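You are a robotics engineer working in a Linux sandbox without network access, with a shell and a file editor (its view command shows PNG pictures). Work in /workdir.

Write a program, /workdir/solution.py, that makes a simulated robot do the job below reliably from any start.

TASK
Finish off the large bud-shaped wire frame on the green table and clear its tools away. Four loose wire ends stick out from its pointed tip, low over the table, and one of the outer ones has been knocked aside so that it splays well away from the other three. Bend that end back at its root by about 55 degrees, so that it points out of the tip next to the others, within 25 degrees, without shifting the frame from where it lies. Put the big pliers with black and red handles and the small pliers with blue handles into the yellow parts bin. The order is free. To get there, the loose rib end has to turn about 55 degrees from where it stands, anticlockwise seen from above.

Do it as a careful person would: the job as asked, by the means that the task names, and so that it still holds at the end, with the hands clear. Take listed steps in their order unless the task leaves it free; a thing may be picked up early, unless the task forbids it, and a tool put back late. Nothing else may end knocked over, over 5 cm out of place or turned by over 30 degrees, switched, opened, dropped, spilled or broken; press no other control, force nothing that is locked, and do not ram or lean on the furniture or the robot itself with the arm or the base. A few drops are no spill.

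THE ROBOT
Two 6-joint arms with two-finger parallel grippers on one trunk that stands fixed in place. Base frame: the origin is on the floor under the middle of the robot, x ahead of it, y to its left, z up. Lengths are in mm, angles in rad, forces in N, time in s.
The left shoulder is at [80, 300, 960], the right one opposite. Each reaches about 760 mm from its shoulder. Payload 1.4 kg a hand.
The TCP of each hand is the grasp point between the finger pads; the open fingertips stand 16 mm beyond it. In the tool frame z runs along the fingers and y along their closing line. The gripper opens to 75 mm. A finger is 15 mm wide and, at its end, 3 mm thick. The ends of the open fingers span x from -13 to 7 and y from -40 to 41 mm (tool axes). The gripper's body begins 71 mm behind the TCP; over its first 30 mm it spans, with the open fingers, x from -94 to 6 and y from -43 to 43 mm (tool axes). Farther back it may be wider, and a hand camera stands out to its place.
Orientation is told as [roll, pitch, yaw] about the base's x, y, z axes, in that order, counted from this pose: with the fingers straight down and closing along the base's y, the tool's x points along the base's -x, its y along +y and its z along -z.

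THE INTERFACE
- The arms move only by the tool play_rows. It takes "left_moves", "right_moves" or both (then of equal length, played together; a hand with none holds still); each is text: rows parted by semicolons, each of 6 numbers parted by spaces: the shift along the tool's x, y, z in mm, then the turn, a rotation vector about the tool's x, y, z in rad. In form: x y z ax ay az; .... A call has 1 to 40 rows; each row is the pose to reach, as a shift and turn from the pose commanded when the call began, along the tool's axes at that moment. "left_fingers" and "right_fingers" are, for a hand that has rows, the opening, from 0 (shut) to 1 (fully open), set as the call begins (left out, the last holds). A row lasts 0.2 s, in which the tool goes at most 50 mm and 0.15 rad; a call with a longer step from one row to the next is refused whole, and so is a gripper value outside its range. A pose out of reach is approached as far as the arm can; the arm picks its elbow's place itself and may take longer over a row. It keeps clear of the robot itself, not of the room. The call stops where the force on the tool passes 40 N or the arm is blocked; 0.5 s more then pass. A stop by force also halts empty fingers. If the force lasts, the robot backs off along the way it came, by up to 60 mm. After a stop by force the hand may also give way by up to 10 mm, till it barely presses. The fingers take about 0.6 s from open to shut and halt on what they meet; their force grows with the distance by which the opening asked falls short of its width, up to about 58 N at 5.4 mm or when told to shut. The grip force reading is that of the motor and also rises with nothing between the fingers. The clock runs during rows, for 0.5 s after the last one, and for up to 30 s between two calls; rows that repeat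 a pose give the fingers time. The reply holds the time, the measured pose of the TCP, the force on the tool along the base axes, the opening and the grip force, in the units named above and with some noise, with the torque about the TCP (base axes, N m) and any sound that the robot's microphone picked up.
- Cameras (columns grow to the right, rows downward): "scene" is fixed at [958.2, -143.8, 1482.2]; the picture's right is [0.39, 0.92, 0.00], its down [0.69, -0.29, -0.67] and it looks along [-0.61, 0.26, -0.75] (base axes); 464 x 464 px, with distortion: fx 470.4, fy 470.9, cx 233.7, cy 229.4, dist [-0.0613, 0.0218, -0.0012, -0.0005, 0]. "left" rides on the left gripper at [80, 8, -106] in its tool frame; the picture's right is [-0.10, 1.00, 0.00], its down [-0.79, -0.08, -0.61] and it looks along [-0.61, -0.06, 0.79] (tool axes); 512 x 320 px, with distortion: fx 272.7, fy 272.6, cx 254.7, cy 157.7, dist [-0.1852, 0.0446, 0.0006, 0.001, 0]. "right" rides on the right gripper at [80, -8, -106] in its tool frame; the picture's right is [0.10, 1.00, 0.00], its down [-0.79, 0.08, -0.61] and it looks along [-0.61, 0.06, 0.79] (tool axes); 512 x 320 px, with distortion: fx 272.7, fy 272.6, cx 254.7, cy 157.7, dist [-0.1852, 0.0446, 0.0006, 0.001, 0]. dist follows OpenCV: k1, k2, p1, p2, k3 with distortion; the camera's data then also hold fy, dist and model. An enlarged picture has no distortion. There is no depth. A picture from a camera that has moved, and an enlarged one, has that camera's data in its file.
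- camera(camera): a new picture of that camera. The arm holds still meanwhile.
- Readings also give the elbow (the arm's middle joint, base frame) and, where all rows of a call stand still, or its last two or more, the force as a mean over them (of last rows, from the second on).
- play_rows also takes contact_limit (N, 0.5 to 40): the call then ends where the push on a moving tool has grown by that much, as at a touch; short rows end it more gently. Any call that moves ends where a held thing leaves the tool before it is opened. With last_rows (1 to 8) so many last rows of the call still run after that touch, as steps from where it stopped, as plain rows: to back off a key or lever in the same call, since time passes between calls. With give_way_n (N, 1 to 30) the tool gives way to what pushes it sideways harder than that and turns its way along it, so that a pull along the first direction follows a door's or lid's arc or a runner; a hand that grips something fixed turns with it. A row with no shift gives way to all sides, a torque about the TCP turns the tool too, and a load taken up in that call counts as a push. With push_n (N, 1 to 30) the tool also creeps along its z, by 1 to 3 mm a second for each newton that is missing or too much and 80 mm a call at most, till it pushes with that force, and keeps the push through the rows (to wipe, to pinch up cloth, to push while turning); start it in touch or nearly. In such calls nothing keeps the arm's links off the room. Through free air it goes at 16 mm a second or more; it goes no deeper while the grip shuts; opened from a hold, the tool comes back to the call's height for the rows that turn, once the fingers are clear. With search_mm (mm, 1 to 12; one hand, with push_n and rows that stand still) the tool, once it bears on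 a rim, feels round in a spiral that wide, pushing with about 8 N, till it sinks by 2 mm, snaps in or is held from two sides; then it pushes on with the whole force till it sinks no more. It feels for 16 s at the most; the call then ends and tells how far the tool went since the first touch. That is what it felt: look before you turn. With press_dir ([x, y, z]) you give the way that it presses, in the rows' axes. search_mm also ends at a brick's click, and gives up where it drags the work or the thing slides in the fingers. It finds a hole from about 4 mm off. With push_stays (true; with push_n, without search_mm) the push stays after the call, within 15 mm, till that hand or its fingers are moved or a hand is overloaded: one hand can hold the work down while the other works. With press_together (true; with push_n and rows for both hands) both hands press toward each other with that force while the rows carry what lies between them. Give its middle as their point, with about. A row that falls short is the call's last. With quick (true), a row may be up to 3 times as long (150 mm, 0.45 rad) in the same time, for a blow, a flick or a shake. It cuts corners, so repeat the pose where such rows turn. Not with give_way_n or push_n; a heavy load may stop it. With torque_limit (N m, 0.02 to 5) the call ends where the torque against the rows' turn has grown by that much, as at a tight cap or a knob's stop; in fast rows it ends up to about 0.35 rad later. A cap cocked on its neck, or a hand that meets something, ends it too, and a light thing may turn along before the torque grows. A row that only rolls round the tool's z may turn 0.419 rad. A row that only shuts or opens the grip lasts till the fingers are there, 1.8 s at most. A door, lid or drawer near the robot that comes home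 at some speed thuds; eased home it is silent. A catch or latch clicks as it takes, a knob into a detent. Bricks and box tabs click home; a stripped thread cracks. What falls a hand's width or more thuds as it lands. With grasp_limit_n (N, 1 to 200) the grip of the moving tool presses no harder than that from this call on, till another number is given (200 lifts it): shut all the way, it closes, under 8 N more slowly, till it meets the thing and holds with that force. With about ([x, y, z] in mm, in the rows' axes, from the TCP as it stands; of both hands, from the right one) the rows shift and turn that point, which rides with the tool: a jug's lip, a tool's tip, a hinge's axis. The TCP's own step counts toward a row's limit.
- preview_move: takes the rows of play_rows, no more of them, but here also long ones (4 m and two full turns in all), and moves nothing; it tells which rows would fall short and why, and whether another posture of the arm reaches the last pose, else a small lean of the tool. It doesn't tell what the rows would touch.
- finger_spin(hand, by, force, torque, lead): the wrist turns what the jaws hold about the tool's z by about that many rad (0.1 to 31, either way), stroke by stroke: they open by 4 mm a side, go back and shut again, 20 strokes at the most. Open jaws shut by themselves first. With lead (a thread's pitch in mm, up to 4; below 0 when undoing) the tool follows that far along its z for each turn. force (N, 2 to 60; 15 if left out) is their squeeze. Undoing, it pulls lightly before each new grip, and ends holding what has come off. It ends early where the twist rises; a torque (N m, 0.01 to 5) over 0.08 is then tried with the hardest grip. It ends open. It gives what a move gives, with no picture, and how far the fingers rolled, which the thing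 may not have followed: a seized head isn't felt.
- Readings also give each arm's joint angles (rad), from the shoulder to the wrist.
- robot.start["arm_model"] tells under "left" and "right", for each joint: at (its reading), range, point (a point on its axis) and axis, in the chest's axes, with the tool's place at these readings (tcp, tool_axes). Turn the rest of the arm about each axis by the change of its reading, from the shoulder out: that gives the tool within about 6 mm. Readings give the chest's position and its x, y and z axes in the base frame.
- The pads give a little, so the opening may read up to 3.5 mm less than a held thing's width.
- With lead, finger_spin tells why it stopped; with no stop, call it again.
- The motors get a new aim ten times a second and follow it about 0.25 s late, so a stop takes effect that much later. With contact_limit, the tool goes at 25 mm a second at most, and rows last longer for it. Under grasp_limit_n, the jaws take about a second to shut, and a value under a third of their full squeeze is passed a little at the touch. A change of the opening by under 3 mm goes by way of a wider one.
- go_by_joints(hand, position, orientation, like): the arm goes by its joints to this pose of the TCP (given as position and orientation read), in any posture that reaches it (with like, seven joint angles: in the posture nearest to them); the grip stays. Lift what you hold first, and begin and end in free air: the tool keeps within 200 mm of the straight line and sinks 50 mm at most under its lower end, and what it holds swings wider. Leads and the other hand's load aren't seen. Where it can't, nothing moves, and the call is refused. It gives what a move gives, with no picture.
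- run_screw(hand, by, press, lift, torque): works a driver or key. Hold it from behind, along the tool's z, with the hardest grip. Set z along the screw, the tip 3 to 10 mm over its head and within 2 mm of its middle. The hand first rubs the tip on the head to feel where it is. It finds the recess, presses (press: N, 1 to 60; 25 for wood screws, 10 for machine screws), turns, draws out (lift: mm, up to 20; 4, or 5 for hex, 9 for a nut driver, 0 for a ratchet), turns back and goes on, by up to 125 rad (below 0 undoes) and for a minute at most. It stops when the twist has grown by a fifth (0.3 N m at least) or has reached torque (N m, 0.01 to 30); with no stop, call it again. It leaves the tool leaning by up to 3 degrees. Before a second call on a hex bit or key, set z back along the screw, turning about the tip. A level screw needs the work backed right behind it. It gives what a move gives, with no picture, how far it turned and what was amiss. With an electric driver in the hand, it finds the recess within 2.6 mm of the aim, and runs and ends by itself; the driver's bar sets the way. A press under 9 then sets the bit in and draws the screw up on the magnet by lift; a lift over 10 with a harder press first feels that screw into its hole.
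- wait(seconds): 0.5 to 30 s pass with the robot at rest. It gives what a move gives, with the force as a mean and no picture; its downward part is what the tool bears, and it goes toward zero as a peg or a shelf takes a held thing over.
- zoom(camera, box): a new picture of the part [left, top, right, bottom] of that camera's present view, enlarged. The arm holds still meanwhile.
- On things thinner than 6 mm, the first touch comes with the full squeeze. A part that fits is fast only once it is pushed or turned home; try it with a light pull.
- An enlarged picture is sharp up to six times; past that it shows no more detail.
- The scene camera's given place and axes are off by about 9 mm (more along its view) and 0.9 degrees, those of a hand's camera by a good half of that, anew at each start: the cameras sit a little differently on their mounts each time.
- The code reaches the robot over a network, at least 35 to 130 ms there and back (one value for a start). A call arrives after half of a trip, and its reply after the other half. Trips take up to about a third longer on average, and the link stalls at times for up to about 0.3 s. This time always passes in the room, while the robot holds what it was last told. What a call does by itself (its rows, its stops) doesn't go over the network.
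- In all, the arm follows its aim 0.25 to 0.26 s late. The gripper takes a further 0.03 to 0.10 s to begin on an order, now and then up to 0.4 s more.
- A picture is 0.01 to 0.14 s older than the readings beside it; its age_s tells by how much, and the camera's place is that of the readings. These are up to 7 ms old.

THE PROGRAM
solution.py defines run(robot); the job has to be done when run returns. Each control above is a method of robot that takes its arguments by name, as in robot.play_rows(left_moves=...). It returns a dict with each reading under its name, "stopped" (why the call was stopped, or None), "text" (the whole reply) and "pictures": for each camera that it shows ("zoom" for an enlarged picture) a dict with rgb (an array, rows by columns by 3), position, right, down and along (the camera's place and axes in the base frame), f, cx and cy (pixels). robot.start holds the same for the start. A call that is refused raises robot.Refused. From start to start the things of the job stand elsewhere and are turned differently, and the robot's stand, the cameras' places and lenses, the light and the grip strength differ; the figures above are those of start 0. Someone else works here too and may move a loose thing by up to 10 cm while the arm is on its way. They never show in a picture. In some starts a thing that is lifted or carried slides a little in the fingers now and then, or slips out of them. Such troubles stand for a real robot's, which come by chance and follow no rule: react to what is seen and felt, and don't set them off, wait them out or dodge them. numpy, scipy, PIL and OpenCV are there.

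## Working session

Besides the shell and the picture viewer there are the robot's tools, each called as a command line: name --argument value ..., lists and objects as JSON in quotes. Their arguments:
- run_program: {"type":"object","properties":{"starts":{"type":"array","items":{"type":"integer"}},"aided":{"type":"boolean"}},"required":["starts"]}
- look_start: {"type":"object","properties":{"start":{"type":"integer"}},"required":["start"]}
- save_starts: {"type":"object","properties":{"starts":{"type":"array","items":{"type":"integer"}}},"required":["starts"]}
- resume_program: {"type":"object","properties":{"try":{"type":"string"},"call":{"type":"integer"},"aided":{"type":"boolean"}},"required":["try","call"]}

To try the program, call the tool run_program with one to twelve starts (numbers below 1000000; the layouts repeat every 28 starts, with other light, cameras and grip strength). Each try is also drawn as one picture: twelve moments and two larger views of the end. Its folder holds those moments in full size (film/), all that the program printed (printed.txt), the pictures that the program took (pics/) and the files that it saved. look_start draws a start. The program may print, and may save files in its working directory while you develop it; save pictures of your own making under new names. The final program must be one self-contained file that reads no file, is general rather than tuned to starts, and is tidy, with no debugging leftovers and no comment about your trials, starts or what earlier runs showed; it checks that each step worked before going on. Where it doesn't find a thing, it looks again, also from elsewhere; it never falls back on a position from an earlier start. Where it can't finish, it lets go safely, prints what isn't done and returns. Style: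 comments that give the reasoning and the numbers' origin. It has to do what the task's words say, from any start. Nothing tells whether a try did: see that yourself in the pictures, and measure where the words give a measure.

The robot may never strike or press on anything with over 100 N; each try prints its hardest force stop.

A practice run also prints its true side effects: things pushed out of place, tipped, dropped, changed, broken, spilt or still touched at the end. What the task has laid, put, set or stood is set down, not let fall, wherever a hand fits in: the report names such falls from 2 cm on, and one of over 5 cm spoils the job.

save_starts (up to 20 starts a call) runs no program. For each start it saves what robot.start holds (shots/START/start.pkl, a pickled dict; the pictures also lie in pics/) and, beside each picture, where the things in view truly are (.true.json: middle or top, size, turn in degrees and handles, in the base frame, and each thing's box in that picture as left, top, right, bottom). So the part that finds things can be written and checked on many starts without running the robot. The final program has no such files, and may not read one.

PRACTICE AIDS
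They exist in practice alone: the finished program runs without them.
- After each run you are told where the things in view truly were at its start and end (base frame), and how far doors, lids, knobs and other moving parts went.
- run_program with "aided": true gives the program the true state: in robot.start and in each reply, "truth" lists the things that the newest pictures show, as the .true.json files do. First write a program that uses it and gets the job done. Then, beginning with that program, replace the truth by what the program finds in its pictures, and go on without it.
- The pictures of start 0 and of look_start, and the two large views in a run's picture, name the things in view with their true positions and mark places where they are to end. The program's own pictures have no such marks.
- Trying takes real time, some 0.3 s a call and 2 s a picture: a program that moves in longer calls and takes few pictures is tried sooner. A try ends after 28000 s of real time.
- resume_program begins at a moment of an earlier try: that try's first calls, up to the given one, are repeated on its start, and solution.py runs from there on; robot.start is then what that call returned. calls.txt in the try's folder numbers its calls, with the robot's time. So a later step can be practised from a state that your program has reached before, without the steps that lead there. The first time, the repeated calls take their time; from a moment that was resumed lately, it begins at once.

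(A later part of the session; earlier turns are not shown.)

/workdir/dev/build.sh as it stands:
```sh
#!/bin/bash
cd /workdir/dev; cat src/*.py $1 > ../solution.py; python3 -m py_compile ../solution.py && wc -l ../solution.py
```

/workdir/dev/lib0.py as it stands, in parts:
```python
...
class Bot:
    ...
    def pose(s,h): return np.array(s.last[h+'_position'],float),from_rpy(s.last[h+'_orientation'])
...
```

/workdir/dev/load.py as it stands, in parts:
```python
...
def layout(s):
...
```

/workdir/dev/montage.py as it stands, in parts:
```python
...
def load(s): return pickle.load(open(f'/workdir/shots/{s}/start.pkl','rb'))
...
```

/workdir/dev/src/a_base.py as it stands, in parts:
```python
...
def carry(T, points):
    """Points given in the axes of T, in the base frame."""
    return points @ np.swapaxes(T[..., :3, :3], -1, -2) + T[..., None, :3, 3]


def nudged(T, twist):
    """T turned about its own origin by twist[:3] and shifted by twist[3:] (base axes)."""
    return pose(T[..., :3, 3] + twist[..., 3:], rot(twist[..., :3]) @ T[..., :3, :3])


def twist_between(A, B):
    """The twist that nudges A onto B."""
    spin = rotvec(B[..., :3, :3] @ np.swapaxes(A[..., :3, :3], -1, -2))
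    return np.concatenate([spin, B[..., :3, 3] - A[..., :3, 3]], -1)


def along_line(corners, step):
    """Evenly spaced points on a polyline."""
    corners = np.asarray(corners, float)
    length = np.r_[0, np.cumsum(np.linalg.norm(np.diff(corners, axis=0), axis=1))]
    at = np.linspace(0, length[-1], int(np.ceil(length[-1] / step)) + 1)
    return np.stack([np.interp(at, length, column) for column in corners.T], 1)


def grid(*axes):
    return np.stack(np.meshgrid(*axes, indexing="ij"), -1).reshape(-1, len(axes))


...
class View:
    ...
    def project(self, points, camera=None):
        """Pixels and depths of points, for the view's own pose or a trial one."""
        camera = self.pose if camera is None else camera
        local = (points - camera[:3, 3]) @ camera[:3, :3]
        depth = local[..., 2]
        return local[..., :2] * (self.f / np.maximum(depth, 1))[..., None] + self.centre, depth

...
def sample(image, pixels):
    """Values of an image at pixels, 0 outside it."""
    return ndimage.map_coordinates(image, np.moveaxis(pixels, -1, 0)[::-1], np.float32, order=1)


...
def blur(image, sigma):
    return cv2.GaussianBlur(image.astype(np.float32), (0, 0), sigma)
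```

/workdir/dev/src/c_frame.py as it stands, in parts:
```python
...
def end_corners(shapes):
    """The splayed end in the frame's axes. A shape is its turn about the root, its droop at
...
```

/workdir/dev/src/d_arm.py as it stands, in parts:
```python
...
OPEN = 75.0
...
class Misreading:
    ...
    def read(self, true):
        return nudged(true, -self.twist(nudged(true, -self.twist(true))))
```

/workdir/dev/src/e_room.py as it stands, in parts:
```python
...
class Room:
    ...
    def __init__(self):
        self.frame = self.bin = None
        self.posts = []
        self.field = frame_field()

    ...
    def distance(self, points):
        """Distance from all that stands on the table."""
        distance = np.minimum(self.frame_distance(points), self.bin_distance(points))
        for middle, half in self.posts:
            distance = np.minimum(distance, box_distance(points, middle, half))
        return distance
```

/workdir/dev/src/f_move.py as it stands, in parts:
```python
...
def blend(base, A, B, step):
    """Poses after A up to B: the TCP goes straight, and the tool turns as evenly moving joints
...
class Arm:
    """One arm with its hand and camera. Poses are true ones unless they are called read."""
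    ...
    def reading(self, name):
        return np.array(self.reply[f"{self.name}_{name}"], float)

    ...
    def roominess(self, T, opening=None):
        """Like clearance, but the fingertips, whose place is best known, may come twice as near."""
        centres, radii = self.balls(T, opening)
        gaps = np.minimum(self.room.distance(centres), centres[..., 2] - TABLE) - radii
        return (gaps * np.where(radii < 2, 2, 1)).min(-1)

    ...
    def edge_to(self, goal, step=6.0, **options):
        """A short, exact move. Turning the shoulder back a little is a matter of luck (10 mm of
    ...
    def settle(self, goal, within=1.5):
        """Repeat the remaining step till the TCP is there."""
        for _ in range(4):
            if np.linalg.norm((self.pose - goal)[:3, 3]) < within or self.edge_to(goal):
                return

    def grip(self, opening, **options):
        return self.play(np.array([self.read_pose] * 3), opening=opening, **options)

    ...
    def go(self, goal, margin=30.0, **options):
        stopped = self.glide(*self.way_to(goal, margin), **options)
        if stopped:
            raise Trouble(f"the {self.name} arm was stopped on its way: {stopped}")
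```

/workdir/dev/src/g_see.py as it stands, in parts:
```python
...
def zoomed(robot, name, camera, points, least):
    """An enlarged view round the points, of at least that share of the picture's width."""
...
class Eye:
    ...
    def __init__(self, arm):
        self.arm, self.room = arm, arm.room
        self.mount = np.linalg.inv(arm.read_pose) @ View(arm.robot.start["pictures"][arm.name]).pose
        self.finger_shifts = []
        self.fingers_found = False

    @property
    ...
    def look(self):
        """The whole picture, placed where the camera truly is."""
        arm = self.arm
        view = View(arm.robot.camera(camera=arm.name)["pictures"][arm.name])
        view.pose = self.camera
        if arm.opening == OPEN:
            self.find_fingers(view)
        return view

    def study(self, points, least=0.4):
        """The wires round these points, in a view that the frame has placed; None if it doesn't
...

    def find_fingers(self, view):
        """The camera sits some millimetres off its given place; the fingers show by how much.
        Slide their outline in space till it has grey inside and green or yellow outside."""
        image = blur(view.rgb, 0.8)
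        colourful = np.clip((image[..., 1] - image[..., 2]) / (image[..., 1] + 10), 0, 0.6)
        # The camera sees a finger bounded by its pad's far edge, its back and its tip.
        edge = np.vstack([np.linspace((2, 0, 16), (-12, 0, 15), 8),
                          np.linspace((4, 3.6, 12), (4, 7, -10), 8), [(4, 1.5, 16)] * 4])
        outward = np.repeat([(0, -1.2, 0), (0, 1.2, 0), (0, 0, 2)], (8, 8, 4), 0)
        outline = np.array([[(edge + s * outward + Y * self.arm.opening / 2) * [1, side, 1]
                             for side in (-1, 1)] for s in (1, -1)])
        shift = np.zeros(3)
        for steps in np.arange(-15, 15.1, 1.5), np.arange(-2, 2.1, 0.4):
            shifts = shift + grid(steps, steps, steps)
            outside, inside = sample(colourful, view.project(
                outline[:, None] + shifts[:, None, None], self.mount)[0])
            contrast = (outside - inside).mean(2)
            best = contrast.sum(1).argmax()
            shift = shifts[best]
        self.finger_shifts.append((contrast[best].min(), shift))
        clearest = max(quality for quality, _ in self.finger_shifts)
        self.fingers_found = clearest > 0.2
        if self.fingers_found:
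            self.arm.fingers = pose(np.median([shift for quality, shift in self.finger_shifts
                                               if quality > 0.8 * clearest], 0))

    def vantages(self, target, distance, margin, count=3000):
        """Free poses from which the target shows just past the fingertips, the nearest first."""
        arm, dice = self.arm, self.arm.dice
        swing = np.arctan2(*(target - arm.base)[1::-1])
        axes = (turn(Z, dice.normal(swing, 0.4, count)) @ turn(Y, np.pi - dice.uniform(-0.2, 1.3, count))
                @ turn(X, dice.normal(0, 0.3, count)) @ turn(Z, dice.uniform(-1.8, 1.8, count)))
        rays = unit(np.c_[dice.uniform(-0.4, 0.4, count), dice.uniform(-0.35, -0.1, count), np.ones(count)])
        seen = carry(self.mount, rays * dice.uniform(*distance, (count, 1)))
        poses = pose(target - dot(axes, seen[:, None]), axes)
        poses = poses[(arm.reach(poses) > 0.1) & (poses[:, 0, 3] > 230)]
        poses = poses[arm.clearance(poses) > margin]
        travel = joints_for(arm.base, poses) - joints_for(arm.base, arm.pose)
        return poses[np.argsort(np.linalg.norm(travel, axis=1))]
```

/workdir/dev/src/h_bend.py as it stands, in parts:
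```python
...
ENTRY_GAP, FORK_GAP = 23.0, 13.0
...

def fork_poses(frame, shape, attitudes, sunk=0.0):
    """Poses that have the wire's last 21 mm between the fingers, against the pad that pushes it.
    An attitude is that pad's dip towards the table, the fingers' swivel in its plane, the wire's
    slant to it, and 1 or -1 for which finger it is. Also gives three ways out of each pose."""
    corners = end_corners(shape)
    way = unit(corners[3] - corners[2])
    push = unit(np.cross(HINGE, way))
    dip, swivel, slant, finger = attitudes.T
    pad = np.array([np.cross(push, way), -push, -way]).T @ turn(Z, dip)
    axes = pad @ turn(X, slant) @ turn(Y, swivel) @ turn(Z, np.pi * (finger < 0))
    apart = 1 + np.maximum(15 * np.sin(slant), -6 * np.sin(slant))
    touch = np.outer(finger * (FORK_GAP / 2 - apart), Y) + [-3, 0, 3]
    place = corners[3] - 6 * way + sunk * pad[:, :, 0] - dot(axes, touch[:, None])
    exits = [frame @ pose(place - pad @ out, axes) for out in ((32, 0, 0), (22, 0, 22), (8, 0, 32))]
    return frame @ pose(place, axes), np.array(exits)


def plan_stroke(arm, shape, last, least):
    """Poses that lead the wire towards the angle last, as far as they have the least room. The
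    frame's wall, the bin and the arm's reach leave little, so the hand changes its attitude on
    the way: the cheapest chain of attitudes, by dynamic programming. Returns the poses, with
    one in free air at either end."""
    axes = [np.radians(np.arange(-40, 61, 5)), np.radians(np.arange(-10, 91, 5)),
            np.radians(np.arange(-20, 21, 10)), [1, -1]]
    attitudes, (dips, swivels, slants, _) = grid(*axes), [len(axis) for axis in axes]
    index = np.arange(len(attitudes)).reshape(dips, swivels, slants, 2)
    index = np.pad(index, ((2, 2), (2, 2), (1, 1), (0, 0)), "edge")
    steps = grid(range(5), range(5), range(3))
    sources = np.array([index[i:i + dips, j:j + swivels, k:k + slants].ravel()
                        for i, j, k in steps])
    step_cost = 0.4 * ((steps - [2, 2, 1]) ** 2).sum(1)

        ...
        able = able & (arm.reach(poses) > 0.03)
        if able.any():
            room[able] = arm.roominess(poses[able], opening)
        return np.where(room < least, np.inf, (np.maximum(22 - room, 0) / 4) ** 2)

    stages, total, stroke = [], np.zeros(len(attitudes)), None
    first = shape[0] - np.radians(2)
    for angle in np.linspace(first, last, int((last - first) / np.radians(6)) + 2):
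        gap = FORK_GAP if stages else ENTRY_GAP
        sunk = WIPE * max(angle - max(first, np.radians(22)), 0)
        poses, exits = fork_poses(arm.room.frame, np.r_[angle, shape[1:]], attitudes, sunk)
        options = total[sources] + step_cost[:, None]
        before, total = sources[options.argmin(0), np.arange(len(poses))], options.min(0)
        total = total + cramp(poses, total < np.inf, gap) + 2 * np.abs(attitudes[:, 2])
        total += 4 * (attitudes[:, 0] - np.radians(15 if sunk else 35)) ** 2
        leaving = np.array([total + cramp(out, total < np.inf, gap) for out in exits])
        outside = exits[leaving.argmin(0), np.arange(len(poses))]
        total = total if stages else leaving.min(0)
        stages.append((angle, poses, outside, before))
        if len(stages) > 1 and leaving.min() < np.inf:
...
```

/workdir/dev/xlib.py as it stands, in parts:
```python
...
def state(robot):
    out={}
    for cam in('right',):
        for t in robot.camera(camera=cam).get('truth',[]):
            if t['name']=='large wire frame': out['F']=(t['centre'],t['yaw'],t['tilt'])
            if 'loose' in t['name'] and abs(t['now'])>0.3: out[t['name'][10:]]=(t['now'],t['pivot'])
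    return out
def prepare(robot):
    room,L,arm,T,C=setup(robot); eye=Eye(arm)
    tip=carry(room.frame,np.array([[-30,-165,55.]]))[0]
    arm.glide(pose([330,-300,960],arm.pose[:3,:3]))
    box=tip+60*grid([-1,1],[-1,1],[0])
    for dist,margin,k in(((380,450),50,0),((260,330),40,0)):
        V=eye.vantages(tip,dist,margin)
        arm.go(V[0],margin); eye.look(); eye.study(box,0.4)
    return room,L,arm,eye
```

```bash
cd /workdir && python3 - <<'EOF'
p='/workdir/dev/src/g_see.py'; s=open(p).read()
a=s.index('    def find_fingers(self, view):'); b=s.index('    def vantages(')
s=s[:a]+'''    def find_fingers(self):
        """The camera sits some millimetres off its given place; the fingers show by how much.
        Only they change between two pictures with different openings. Slide their outline in
        space till it has the change inside and none outside."""
        arm = self.arm
        tips = grid([-3], [-55, 55], [-10, 35])
        views, outlines = [], []
        # The camera sees a finger bounded by its pad's far edge, its back and its tip.
        edge = np.vstack([np.linspace((2, 0, 16), (-12, 0, 15), 8),
                          np.linspace((4, 3.6, 12), (4, 7, -10), 8), [(4, 1.5, 16)] * 4])
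        outward = np.repeat([(0, -1.2, 0), (0, 1.2, 0), (0, 0, 2)], (8, 8, 4), 0)
        for opening in OPEN, 20:
            arm.grip(opening)
            views.append(zoomed(arm.robot, arm.name, self.mount, tips, 0.3))
            half = Y * arm.reading("grip_width") / 2
            outlines += [[(edge + s * outward + half) * [1, side, 1] for s in (1, -1)]
                         for side in (1, -1)]
        first, second = (blur(view.rgb, 0.8) for view in views)
        change = np.clip(np.linalg.norm(first - second, axis=2) / 30, 0, 1)
        shift = np.zeros(3)
        for steps in np.arange(-15, 15.1, 1.5), np.arange(-2, 2.1, 0.4):
            shifts = shift + grid(steps, steps, steps)
            points = np.array(outlines) + shifts[:, None, None, None]
            values = sample(change, views[0].project(points, self.mount)[0]).mean(-1)
            contrast = values[..., 1] - values[..., 0]
            best = contrast.sum(1).argmax()
            shift = shifts[best]
        print("fingers", shift, contrast[best])
        arm.fingers = pose(shift)
        return contrast[best].mean() > 0.3

'''+s[b:]
s=s.replace('''        if arm.opening == OPEN:
            self.find_fingers(view)
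''','').replace('''        self.finger_shifts = []
        self.fingers_found = False
''','')
open(p,'w').write(s)
p='/workdir/dev/src/h_bend.py'; s=open(p).read()
s=s.replace("def fork_poses(frame, shape, attitudes, sunk=0.0):","def fork_poses(frame, shape, attitudes, gap, sunk):").replace("(FORK_GAP / 2 - apart)","(gap / 2 - apart)")
s=s.replace("def plan_stroke(arm, shape, last, least):","def plan_stroke(arm, shape, last, least, most_slant):")
s=s.replace("np.radians(np.arange(-20, 21, 10)), [1, -1]]","np.radians(np.arange(-most_slant, most_slant + 1, 10)), [1, -1]]\n    fork_gap = 6 + 21 * np.sin(np.radians(most_slant))")
s=s.replace("gap = FORK_GAP if stages else ENTRY_GAP","gap = fork_gap if stages else fork_gap + 10").replace("attitudes, sunk)\n","attitudes, fork_gap, sunk)\n")
s=s.replace("np.arange(-40, 61, 5)","np.arange(-45, 66, 5)")
open(p,'w').write(s)
p='/workdir/dev/src/e_room.py'; s=open(p).read()
s=s.replace("self.frame = self.bin = None","self.frame = self.bin = self.end = None")
s=s.replace('''        for middle, half in self.posts:''','''        if self.end is not None:
            wire = cKDTree(carry(self.frame, along_line(end_corners(self.end), 3)))
            distance = np.minimum(distance, wire.query(points, distance_upper_bound=150)[0] - 1)
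        for middle, half in self.posts:''')
open(p,'w').write(s)
EOF
cat > dev/t_plan.py <<'EOF'
exec(open('/workdir/dev/load.py').read())
for s in map(int,sys.argv[1:]):
    room,T,C=layout(s)
    class R: start=pickle.load(open(f'/workdir/shots/{s}/start.pkl','rb'))
    arm=Arm(R,'right',room); t=time.time(); a=0
    for k in range(4):
        for least,sl in ((12,20),(12,40),(7,20),(7,40),(3,20),(3,40),(-10,20)):
            ch=plan_stroke(arm,np.r_[a,0,0],np.radians(54),least,sl)
            if ch and ch[-1][0]-a>np.radians(8): break
        if not ch: print(s,'none'); break
        print(s,least,sl,'%d-%d'%(np.degrees(a),np.degrees(ch[-1][0])),np.array([arm.roominess(c[1],23 if i<2 else 13) for i,c in enumerate(ch)]).round().astype(int),[np.r_[np.degrees(ch[k][2][:3]),ch[k][2][3]].round().astype(int).tolist() for k in(0,len(ch)//2,-1)])
        a=ch[-1][0]
        if a>np.radians(46): break
EOF
time python3 dev/t_plan.py 6 9 20 24
python3 - <<'EOF'
p='/workdir/dev/xlib.py'; s=open(p).read()
s=s.replace("arm.go(V[0],margin); eye.look(); eye.study(box,0.4)","arm.go(V[0],margin); eye.study(box,0.4); eye.find_fingers()").replace("    box=tip+","    room.end=np.zeros(3)\n    box=tip+")
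s=s.replace("=(t['now'],t['pivot'])","=(t['now'],t['pivot']) if t['name']=='loose rib end' else t['now']").replace("            if t['name']=='large wire frame': out['F']=(t['centre'],t['yaw'],t['tilt'])\n","")
open(p,'w').write(s)
EOF
cat > dev/x4.py <<'EOF'

def run(robot):
    room,L,arm,eye=prepare(robot); a=0
    for k in range(3):
        room.end=None
        for least,sl in ((12,20),(12,40),(7,20),(7,40)):
            ch=plan_stroke(arm,np.r_[a,0,0],np.radians(53),least,sl)
            if ch and ch[-1][0]-a>np.radians(8): break
        else: return
        room.end=np.r_[a,0,0]; gap=6+21*np.sin(np.radians(sl))
        print(least,sl,[np.degrees(c[2][:3]).round().astype(int).tolist() for c in ch[1::3]])
        P=[c[1] for c in ch]
        arm.grip(gap+10); arm.go(P[0],20); arm.settle(P[0]); eye.study(carry(room.frame,end_corners(room.end)),0.45); arm.settle(P[0])
        arm.edge_to(blend(arm.base,P[0],P[1],4)[4]); arm.edge_to(P[1]); arm.settle(P[1],2)
        arm.grip(gap); print(twist_between(arm.pose,P[1])[3:],state(robot))
        for A,B in zip(ch[1:-2],ch[2:-1]):
            half=nudged(A[1],twist_between(A[1],B[1])/2); errs=[]
            for p in half,B[1]:
                arm.edge_to(p); errs.append(twist_between(p,arm.pose)[3:].round().astype(int))
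            print(round(np.degrees(B[0])),*errs,state(robot))
        arm.edge_to(P[-1]); print(state(robot)); a=ch[-1][0]; room.end=np.r_[a,0,0]
        if a>0.8: break
EOF
dev/build.sh "xlib.py x4.py"
```

```text
6 12 20 0-26 [29 18 24 23 27 28 15 28] [[65, 45, 10, -1], [65, 30, 20, -1], [65, 10, 20, -1]]
6 12 20 26-54 [23 18 20 18 18 16 13 28] [[-10, 15, -10, 1], [-20, 25, 10, 1], [-30, 35, 20, 1]]
9 12 20 0-14 [25 13 16 22 12 17] [[55, 70, 20, -1], [55, 60, 20, -1], [60, 50, 20, -1]]
9 12 20 14-36 [24 16 20 18 16 15 20] [[30, 40, -10, 1], [35, 35, 10, 1], [30, 25, 20, 1]]
9 7 40 36-54 [17 18 14 20 15 10 18] [[35, 25, 20, 1], [50, 15, 30, 1], [55, 0, 40, 1]]
20 12 20 0-20 [18 21 21 20 20 16 32] [[50, 60, 10, 1], [35, 50, 10, 1], [35, 40, 20, 1]]
20 12 40 20-36 [34 23 24 22 15 23] [[60, 25, 40, 1], [65, 20, 40, 1], [65, 15, 40, 1]]
20 12 40 36-54 [24 19 27 26 20 20 35] [[-25, 20, -30, 1], [-25, 30, -20, 1], [-25, 35, -10, 1]]
24 12 20 0-20 [26 14 20 13 15 15 30] [[65, 40, 10, -1], [65, 30, 20, -1], [65, 10, 20, -1]]
24 12 20 20-54 [19 20 20 20 18 20 19 13 28] [[-10, 15, -20, 1], [-15, 20, 10, 1], [-25, 35, 20, 1]]
974 ../solution.py
real	0m7.261s
user	0m8.053s
sys	0m0.579s
```

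run_program --starts '[13,4,6]' --aided true

```text
start 13: the program ran to its end; ended at 73 s after 56 calls; force stops 0; side effects: none; picture: runs/013_start13/film.png
truly, at the start (base frame, mm): combination pliers middle [277.0, 156.0, 728.0], turned -100.0 degrees; small blue pliers middle [329.0, 348.0, 727.0], turned -150.0 degrees; pliers handle middle [350.0, 331.0, 726.0], turned to 6.0 degrees (shut 0.0, open 32.0); thick wooden mandrel middle [382.0, 480.0, 780.0], turned -180.0 degrees; parts bin middle [292.0, -140.0, 782.0], turned -180.0 degrees; pliers handle middle [305.0, 165.0, 728.0], turned to 1.0 degrees (shut 0.0, open 32.0); upright wire end tip middle [533.0, 513.0, 879.0], turned to -0.0 degrees (shut 0.0, open 178.0); upright wire end middle middle [532.0, 515.0, 851.0], turned to -0.0 degrees (shut 0.0, open 178.0); upright wire end middle [532.0, 516.0, 828.0], turned to -0.0 degrees (shut 0.0, open 178.0); large wire frame middle [578.0, 84.0, 870.0], turned -180.0 degrees; loose rib end middle middle [544.0, -80.0, 770.0], turned to -0.0 degrees (shut 0.0, open 178.0); short hooked wire end middle middle [654.0, 90.0, 988.0], turned to 0.0 degrees (shut 0.0, open 178.0); small started wire frame middle [512.0, 600.0, 770.0], turned 180.0 degrees; short hooked wire end tip middle [665.0, 89.0, 997.0], turned to -0.0 degrees (shut 0.0, open 178.0); long hooked wire end middle middle [739.0, 117.0, 955.0], turned to 0.0 degrees (shut 0.0, open 178.0); long hooked wire end tip middle [739.0, 115.0, 963.0], turned to 0.0 degrees (shut 0.0, open 178.0)
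truly, at the end (base frame, mm): loose rib end middle [575.0, -80.0, 758.0], turned to 15.0 degrees (shut 0.0, open 178.0); combination pliers middle [277.0, 156.0, 728.0], turned -100.0 degrees; small blue pliers middle [329.0, 348.0, 727.0], turned -150.0 degrees; loose rib end tip middle [550.0, -127.0, 762.0], turned to -7.0 degrees (shut 0.0, open 178.0); loose rib end tip middle [592.0, -162.0, 752.0], turned to -0.0 degrees (shut 0.0, open 178.0); loose rib end middle middle [592.0, -124.0, 756.0], turned to -0.0 degrees (shut 0.0, open 178.0); loose rib end middle middle [564.0, -100.0, 761.0], turned to -5.9 degrees (shut 0.0, open 178.0); loose rib end middle middle [616.0, -124.0, 771.0], turned to -0.0 degrees (shut 0.0, open 178.0); loose rib end middle [593.0, -94.0, 759.0], turned to -0.1 degrees (shut 0.0, open 178.0); loose rib end tip middle [627.0, -167.0, 777.0], turned to -0.0 degrees (shut 0.0, open 178.0); loose rib end middle [607.0, -92.0, 766.0], turned to -0.1 degrees (shut 0.0, open 178.0); loose rib end middle middle [636.0, -109.0, 761.0], turned to 0.0 degrees (shut 0.0, open 178.0); loose rib end middle [624.0, -85.0, 761.0], turned to -0.1 degrees (shut 0.0, open 178.0); loose rib end tip middle [651.0, -140.0, 760.0], turned to -0.0 degrees (shut 0.0, open 178.0); pliers handle middle [350.0, 331.0, 726.0], turned to 6.0 degrees (shut 0.0, open 32.0); thick wooden mandrel middle [382.0, 480.0, 780.0], turned -180.0 degrees
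truly, parts that move: pliers handle turns from 0 (shut) to 32 (open) degrees: 6 at the start, 6 to 6 on the way, 6 at the end; pliers handle turns from 0 (shut) to 32 (open) degrees: 1 at the start, 1 to 1 on the way, 1 at the end; upright wire end tip turns from 0 (shut) to 178 (open) degrees: -0 at the start, -0 to -0 on the way, -0 at the end; upright wire end middle turns from 0 (shut) to 178 (open) degrees: -0 at the start, -0 to -0 on the way, -0 at the end; upright wire end turns from 0 (shut) to 178 (open) degrees: -0 at the start, -0 to -0 on the way, -0 at the end; loose rib end middle turns from 0 (shut) to 178 (open) degrees: -0 at the start, -0 to -0 on the way, -0 at the end; short hooked wire end middle turns from 0 (shut) to 178 (open) degrees: 0 at the start, 0 to 0 on the way, 0 at the end; short hooked wire end tip turns from 0 (shut) to 178 (open) degrees: -0 at the start, -0 to -0 on the way, -0 at the end
scene share 0.35
frame off [ 5.4 -4.2] 0.5106246005223846
reg r 0.46 [-1.6 -3.8  1.2  5.5 -4.6 -6.8]
fingers [ 1.5 -0.8 -2. ] [0.5 0.7 0.6 0.7]
reg r 0.48 [-0.3 -0.1 -0.2  0.   3.4 -1.7]
fingers [ 0.7 -0.7  2. ] [0.4 0.2 0.4 0.5]
12 20 [[40, 60, 0], [30, 50, 0], [15, 40, 0], [10, 35, 0]]
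reg r 0.40 [-0.2 -0.5 -0.7 -3.8 -0.5  2.6]
[0.1 0.4 0.7] {'end': (55.0, [572.0, -71.0, 756.0])}
3 [-2  1  0] [0 2 2] {'end': (54.7, [572.0, -71.0, 756.0])}
9 [0 3 2] [0 2 2] {'end': (50.4, [572.0, -71.0, 756.0]), 'end tip': -0.8, 'end middle': -1.1}
14 [ 1 -1  2] [0 0 2] {'end': (44.8, [573.0, -71.0, 756.0]), 'end tip': -1.6, 'end middle': -1.8}
20 [-1  1  1] [ 0  0 -1] {'end': (38.9, [573.0, -71.0, 756.0]), 'end tip': -2.3, 'end middle': -2.6}
26 [1 0 0] [ 1  0 -1] {'end': (33.0, [573.0, -71.0, 756.0]), 'end tip': -3.0, 'end middle': -3.2}
31 [-1 -1  0] [-1 -1  0] {'end': (29.1, [573.0, -71.0, 756.0]), 'end tip': -3.9, 'end middle': -3.7}
36 [-1 -1 -1] [ 0  0 -1] {'end': (24.4, [574.0, -71.0, 756.0]), 'end tip': -4.7, 'end middle': -4.1}
42 [0 0 0] [0 0 1] {'end': (21.0, [575.0, -71.0, 756.0]), 'end tip': -5.6, 'end middle': -4.5}
48 [ 0  0 -1] [-1  0 -1] {'end': (16.6, [576.0, -72.0, 756.0]), 'end tip': -6.3, 'end middle': -5.4}
53 [-1 -1 -1] [ 0 -1  0] {'end': (15.2, [578.0, -72.0, 756.0]), 'end tip': -6.9, 'end middle': -5.9}
{'end': (15.0, [580.0, -73.0, 756.0]), 'end tip': -7.0, 'end middle': -5.9}

start 4: the program ran to its end; ended at 88 s after 61 calls; force stops 0; side effects: none; picture: runs/013_start4/film.png
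truly, at the start (base frame, mm): combination pliers middle [318.0, 185.0, 728.0], turned -86.0 degrees; scrap tray top [370.0, -88.0, 724.0], turned -180.0 degrees; small blue pliers middle [319.0, 415.0, 727.0], turned 83.0 degrees; pliers handle middle [343.0, 201.0, 728.0], turned to 1.0 degrees (shut 0.0, open 32.0); pliers handle middle [293.0, 408.0, 726.0], turned to 6.0 degrees (shut 0.0, open 32.0); parts bin middle [370.0, -88.0, 782.0], turned -180.0 degrees; thick wooden mandrel middle [460.0, 532.0, 780.0], turned -180.0 degrees; large wire frame middle [656.0, 136.0, 870.0], turned -180.0 degrees; upright wire end tip middle [611.0, 565.0, 879.0], turned to -0.0 degrees (shut 0.0, open 178.0); upright wire end middle middle [610.0, 567.0, 851.0], turned to -0.0 degrees (shut 0.0, open 178.0); loose rib end tip middle [597.0, -37.0, 782.0], turned to -0.0 degrees (shut 0.0, open 178.0); small started wire frame middle [590.0, 652.0, 770.0], turned 180.0 degrees; red lamp cord middle [98.0, -549.0, 1093.0]; long hooked wire end middle middle [817.0, 169.0, 955.0], turned to 0.0 degrees (shut 0.0, open 178.0); long hooked wire end tip middle [817.0, 167.0, 963.0], turned to 0.0 degrees (shut 0.0, open 178.0)
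truly, at the end (base frame, mm): loose rib end middle [643.0, -21.0, 760.0], turned to 52.0 degrees (shut 0.0, open 178.0); combination pliers middle [318.0, 185.0, 728.0], turned -86.0 degrees; small blue pliers middle [319.0, 415.0, 727.0], turned 83.0 degrees; loose rib end tip middle [657.0, -108.0, 752.0], turned to -0.0 degrees (shut 0.0, open 178.0); loose rib end middle middle [659.0, -71.0, 756.0], turned to -0.0 degrees (shut 0.0, open 178.0); loose rib end tip middle [594.0, -40.0, 774.0], turned to -0.8 degrees (shut 0.0, open 178.0); loose rib end middle middle [622.0, -29.0, 767.0], turned to -9.7 degrees (shut 0.0, open 178.0); loose rib end middle middle [684.0, -73.0, 771.0], turned to 0.0 degrees (shut 0.0, open 178.0); loose rib end middle [662.0, -41.0, 759.0], turned to -0.0 degrees (shut 0.0, open 178.0); loose rib end middle [676.0, -39.0, 766.0], turned to -0.0 degrees (shut 0.0, open 178.0); loose rib end middle [694.0, -34.0, 761.0], turned to -0.0 degrees (shut 0.0, open 178.0); pliers handle middle [343.0, 201.0, 728.0], turned to 1.0 degrees (shut 0.0, open 32.0); pliers handle middle [293.0, 408.0, 726.0], turned to 6.0 degrees (shut 0.0, open 32.0); parts bin middle [370.0, -88.0, 782.0], turned -180.0 degrees; thick wooden mandrel middle [460.0, 532.0, 780.0], turned -180.0 degrees; large wire frame middle [656.0, 136.0, 870.0], turned -180.0 degrees
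truly, parts that move: pliers handle turns from 0 (shut) to 32 (open) degrees: 1 at the start, 1 to 1 on the way, 1 at the end; pliers handle turns from 0 (shut) to 32 (open) degrees: 6 at the start, 6 to 6 on the way, 6 at the end; upright wire end tip turns from 0 (shut) to 178 (open) degrees: -0 at the start, -0 to -0 on the way, -0 at the end; upright wire end middle turns from 0 (shut) to 178 (open) degrees: -0 at the start, -0 to -0 on the way, -0 at the end; loose rib end tip turns from 0 (shut) to 178 (open) degrees: -0 at the start, -0.1 to -0 on the way, -0.1 at the end; long hooked wire end middle turns from 0 (shut) to 178 (open) degrees: 0 at the start, 0 to 0 on the way, 0 at the end; long hooked wire end tip turns from 0 (shut) to 178 (open) degrees: 0 at the start, 0 to 0 on the way, 0 at the end; straight wire end middle turns from 0 (shut) to 178 (open) degrees: -0 at the start, -0 to -0 on the way, -0 at the end
scene share 0.36
frame off [ 3.1 -5. ] 0.2462507683521826
reg r 0.50 [-2.3 -0.7  1.3 13.3 -6.  -8.7]
fingers [ 5.2  3.8 -8.5] [0.5 0.7 0.2 0.5]
reg r 0.53 [-0.1 -0.  -0.   2.3  2.7  1.9]
fingers [ 4.5  3.4 -7.1] [0.8 0.8 0.8 0.8]
12 20 [[45, 60, 0], [35, 45, 0], [20, 35, 0], [15, 30, 10]]
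reg r 0.42 [ 0.1  0.3  0.6 -0.1  1.6  0.7]
[-3.1 -0.  -4.4] {'end': (55.0, [650.0, -19.0, 756.0]), 'end middle': -5.3}
3 [0 1 3] [1 1 5] {'end': (54.8, [650.0, -19.0, 756.0]), 'end middle': -6.3}
9 [-1  1  1] [0 2 3] {'end': (53.5, [650.0, -19.0, 756.0]), 'end middle': -8.4}
14 [-1  5  1] [ 2 -8 -3] {'end': (52.0, [650.0, -19.0, 756.0]), 'end tip': -0.8, 'end middle': -9.7}
20 [ 0 -1 -1] [ 0  0 -1] {'end': (52.0, [650.0, -19.0, 756.0]), 'end tip': -0.8, 'end middle': -9.7}
26 [ 0 -1  0] [0 1 1] {'end': (52.0, [650.0, -19.0, 756.0]), 'end tip': -0.8, 'end middle': -9.7}
31 [-2  0 -2] [1 1 3] {'end': (52.0, [650.0, -19.0, 756.0]), 'end tip': -0.8, 'end middle': -9.7}
36 [2 0 2] [-2  0 -3] {'end': (52.0, [650.0, -19.0, 756.0]), 'end tip': -0.8, 'end middle': -9.7}
42 [0 0 0] [1 0 1] {'end': (52.0, [650.0, -19.0, 756.0]), 'end tip': -0.8, 'end middle': -9.7}
48 [-1  1 -3] [-1 -1  0] {'end': (52.0, [650.0, -19.0, 756.0]), 'end tip': -0.8, 'end middle': -9.7}
53 [ 0 -1 -2] [1 0 4] {'end': (52.0, [650.0, -19.0, 756.0]), 'end tip': -0.8, 'end middle': -9.7}
{'end': (52.0, [650.0, -19.0, 756.0]), 'end tip': -0.8, 'end middle': -9.7}

start 6: the program ran to its end; ended at 107 s after 70 calls; force stops 0; side effects: none; picture: runs/013_start6/film.png
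truly, at the start (base frame, mm): combination pliers middle [385.0, 107.0, 728.0], turned -99.0 degrees; scrap tray top [458.0, -140.0, 724.0], turned -180.0 degrees; small blue pliers middle [389.0, 392.0, 727.0], turned 52.0 degrees; pliers handle middle [363.0, 400.0, 726.0], turned to 6.0 degrees (shut 0.0, open 32.0); parts bin middle [458.0, -140.0, 782.0], turned -180.0 degrees; pliers handle middle [412.0, 117.0, 728.0], turned to 1.0 degrees (shut 0.0, open 32.0); thick wooden mandrel middle [548.0, 480.0, 780.0], turned -180.0 degrees; upright wire end middle [594.0, 580.0, 827.0], turned to -0.0 degrees (shut 0.0, open 178.0); upright wire end tip middle [699.0, 513.0, 879.0], turned to -0.0 degrees (shut 0.0, open 178.0); red lamp cord middle [148.0, -549.0, 1093.0]; large wire frame middle [744.0, 84.0, 870.0], turned -180.0 degrees; small started wire frame middle [678.0, 600.0, 770.0], turned 180.0 degrees
truly, at the end (base frame, mm): loose rib end middle [731.0, -72.0, 760.0], turned to 57.4 degrees (shut 0.0, open 178.0); combination pliers middle [385.0, 107.0, 728.0], turned -99.0 degrees; scrap tray top [458.0, -140.0, 724.0], turned -180.0 degrees; small blue pliers middle [389.0, 392.0, 727.0], turned 52.0 degrees; loose rib end tip middle [746.0, -160.0, 752.0], turned to -0.0 degrees (shut 0.0, open 178.0); loose rib end middle middle [748.0, -122.0, 756.0], turned to -0.0 degrees (shut 0.0, open 178.0); loose rib end tip middle [686.0, -87.0, 785.0], turned to 0.1 degrees (shut 0.0, open 178.0); loose rib end middle middle [712.0, -79.0, 771.0], turned to 3.1 degrees (shut 0.0, open 178.0); loose rib end middle middle [773.0, -124.0, 771.0], turned to -0.0 degrees (shut 0.0, open 178.0); loose rib end tip middle [781.0, -167.0, 777.0],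 turned to -0.0 degrees (shut 0.0, open 178.0); loose rib end middle [751.0, -93.0, 759.0], turned to -0.0 degrees (shut 0.0, open 178.0); loose rib end middle [765.0, -91.0, 766.0], turned to -0.0 degrees (shut 0.0, open 178.0); loose rib end middle middle [793.0, -110.0, 761.0], turned to 0.0 degrees (shut 0.0, open 178.0); loose rib end middle [783.0, -85.0, 761.0], turned to -0.0 degrees (shut 0.0, open 178.0); loose rib end tip middle [806.0, -141.0, 760.0], turned to -0.0 degrees (shut 0.0, open 178.0); pliers handle middle [363.0, 400.0, 726.0], turned to 6.0 degrees (shut 0.0, open 32.0)
truly, parts that move: pliers handle turns from 0 (shut) to 32 (open) degrees: 6 at the start, 6 to 6 on the way, 6 at the end; pliers handle turns from 0 (shut) to 32 (open) degrees: 1 at the start, 1 to 1 on the way, 1 at the end; upright wire end turns from 0 (shut) to 178 (open) degrees: -0 at the start, -0 to -0 on the way, -0 at the end; upright wire end tip turns from 0 (shut) to 178 (open) degrees: -0 at the start, -0 to -0 on the way, -0 at the end; straight wire end tip turns from 0 (shut) to 178 (open) degrees: -0 at the start, -0 to -0 on the way, -0 at the end; straight wire end middle turns from 0 (shut) to 178 (open) degrees: -0 at the start, -0 to -0 on the way, -0 at the end; raised wire end middle turns from 0 (shut) to 178 (open) degrees: 0 at the start, 0 to 0 on the way, 0 at the end; raised wire end tip turns from 0 (shut) to 178 (open) degrees: -0 at the start, -0 to -0 on the way, -0 at the end
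scene share 0.36
frame off [18.1  9.4] 0.3819555626730001
reg r 0.46 [-3.  -2.  -1.  17.  10.6 -3.6]
fingers [0.4 6.4 0.7] [0.5 0.3 0.4 0.5]
reg r 0.41 [-0.2  0.3 -0.   2.5  3.3  1. ]
fingers [-0.8  6.4  4.2] [0.7 0.8 0.5 0.4]
12 20 [[65, 45, 10], [65, 30, 20], [65, 10, 20]]
reg r 0.21 [ -1.   -3.5  -1.3 -10.8  20.9  -2.3]
[0.4 0.7 1.5] {'end': (57.3, [739.0, -71.0, 756.0]), 'end middle': 3.0}
3 [0 0 0] [1 0 1] {'end': (57.4, [739.0, -71.0, 756.0]), 'end middle': 3.1}
9 [1 1 2] [ 0  0 -1] {'end': (57.4, [739.0, -71.0, 756.0]), 'end middle': 3.1}
14 [-2  1 -4] [2 1 3] {'end': (57.4, [739.0, -71.0, 756.0]), 'end middle': 3.1}
20 [ 0 -1  4] [1 0 0] {'end': (57.4, [739.0, -71.0, 756.0]), 'end middle': 3.1}
26 [0 0 0] [-1  0  0] {'end': (57.4, [739.0, -71.0, 756.0]), 'end middle': 3.1}
{'end': (57.4, [739.0, -71.0, 756.0]), 'end middle': 3.1}
12 20 [[-10, 15, -10], [-20, 25, 10]]
reg r 0.42 [ 0.1 -0.  -0.9  1.5  0.6 -0.7]
[ 1.2 -0.8  0.6] {'end': (57.4, [739.0, -71.0, 756.0]), 'end middle': 3.1}
29 [0 0 2] [-1 -1  0] {'end': (57.4, [739.0, -71.0, 756.0]), 'end middle': 3.1}
35 [ 0 -1  3] [-3  0 -9] {'end': (57.4, [739.0, -71.0, 756.0]), 'end middle': 3.1}
41 [ 0 -1  2] [ 0 -1 -3] {'end': (57.4, [739.0, -71.0, 756.0]), 'end middle': 3.1}
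47 [-1 -1 -6] [1 1 4] {'end': (57.4, [739.0, -71.0, 756.0]), 'end middle': 3.1}
{'end': (57.4, [739.0, -71.0, 756.0]), 'end middle': 3.1}
```

```bash
cd /workdir && for s in 4 6 13; do ls runs/013_start$s/pics | grep png | tr '\n' ' '; echo; done
```

```text
000_left.png 000_right.png 000_scene.png 001_zoom.png 005_zoom.png 007_zoom.png 009_zoom.png 012_zoom.png 014_zoom.png 016_zoom.png 022_zoom.png 035_right.png 039_right.png 042_right.png 046_right.png 050_right.png 054_right.png 058_right.png 061_right.png 065_right.png 069_right.png 072_right.png 075_right.png 
000_left.png 000_right.png 000_scene.png 001_zoom.png 005_zoom.png 007_zoom.png 009_zoom.png 012_zoom.png 014_zoom.png 016_zoom.png 023_zoom.png 029_right.png 032_right.png 036_right.png 040_right.png 043_right.png 047_right.png 049_right.png 059_zoom.png 069_right.png 073_right.png 077_right.png 081_right.png 084_right.png 087_right.png 
000_left.png 000_right.png 000_scene.png 001_zoom.png 005_zoom.png 007_zoom.png 009_zoom.png 012_zoom.png 014_zoom.png 016_zoom.png 021_zoom.png 029_right.png 033_right.png 036_right.png 040_right.png 043_right.png 047_right.png 051_right.png 054_right.png 058_right.png 062_right.png 065_right.png 068_right.png 
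```

```bash
cd /workdir && rm -f viz/a.png; python3 - <<'EOF'
import cv2,numpy as np,glob
def g(s,n,crop=None):
    im=cv2.imread(glob.glob(f'/workdir/runs/013_start{s}/pics/{n:03d}_*.png')[0])
    if crop: im=cv2.resize(im[60:220,128:384],(512,320),interpolation=cv2.INTER_CUBIC)
    cv2.putText(im,f'{s}:{n}',(3,14),0,.5,(255,255,0)); return im
cv2.imwrite('/workdir/viz/a.png',np.vstack([np.hstack([g(4,22),g(4,35,1),g(4,46,1)]),np.hstack([g(6,23),g(6,29,1),g(6,59)]),np.hstack([g(13,21),g(13,29,1),g(13,62,1)])]))
EOF
```

```text
(no output)
```

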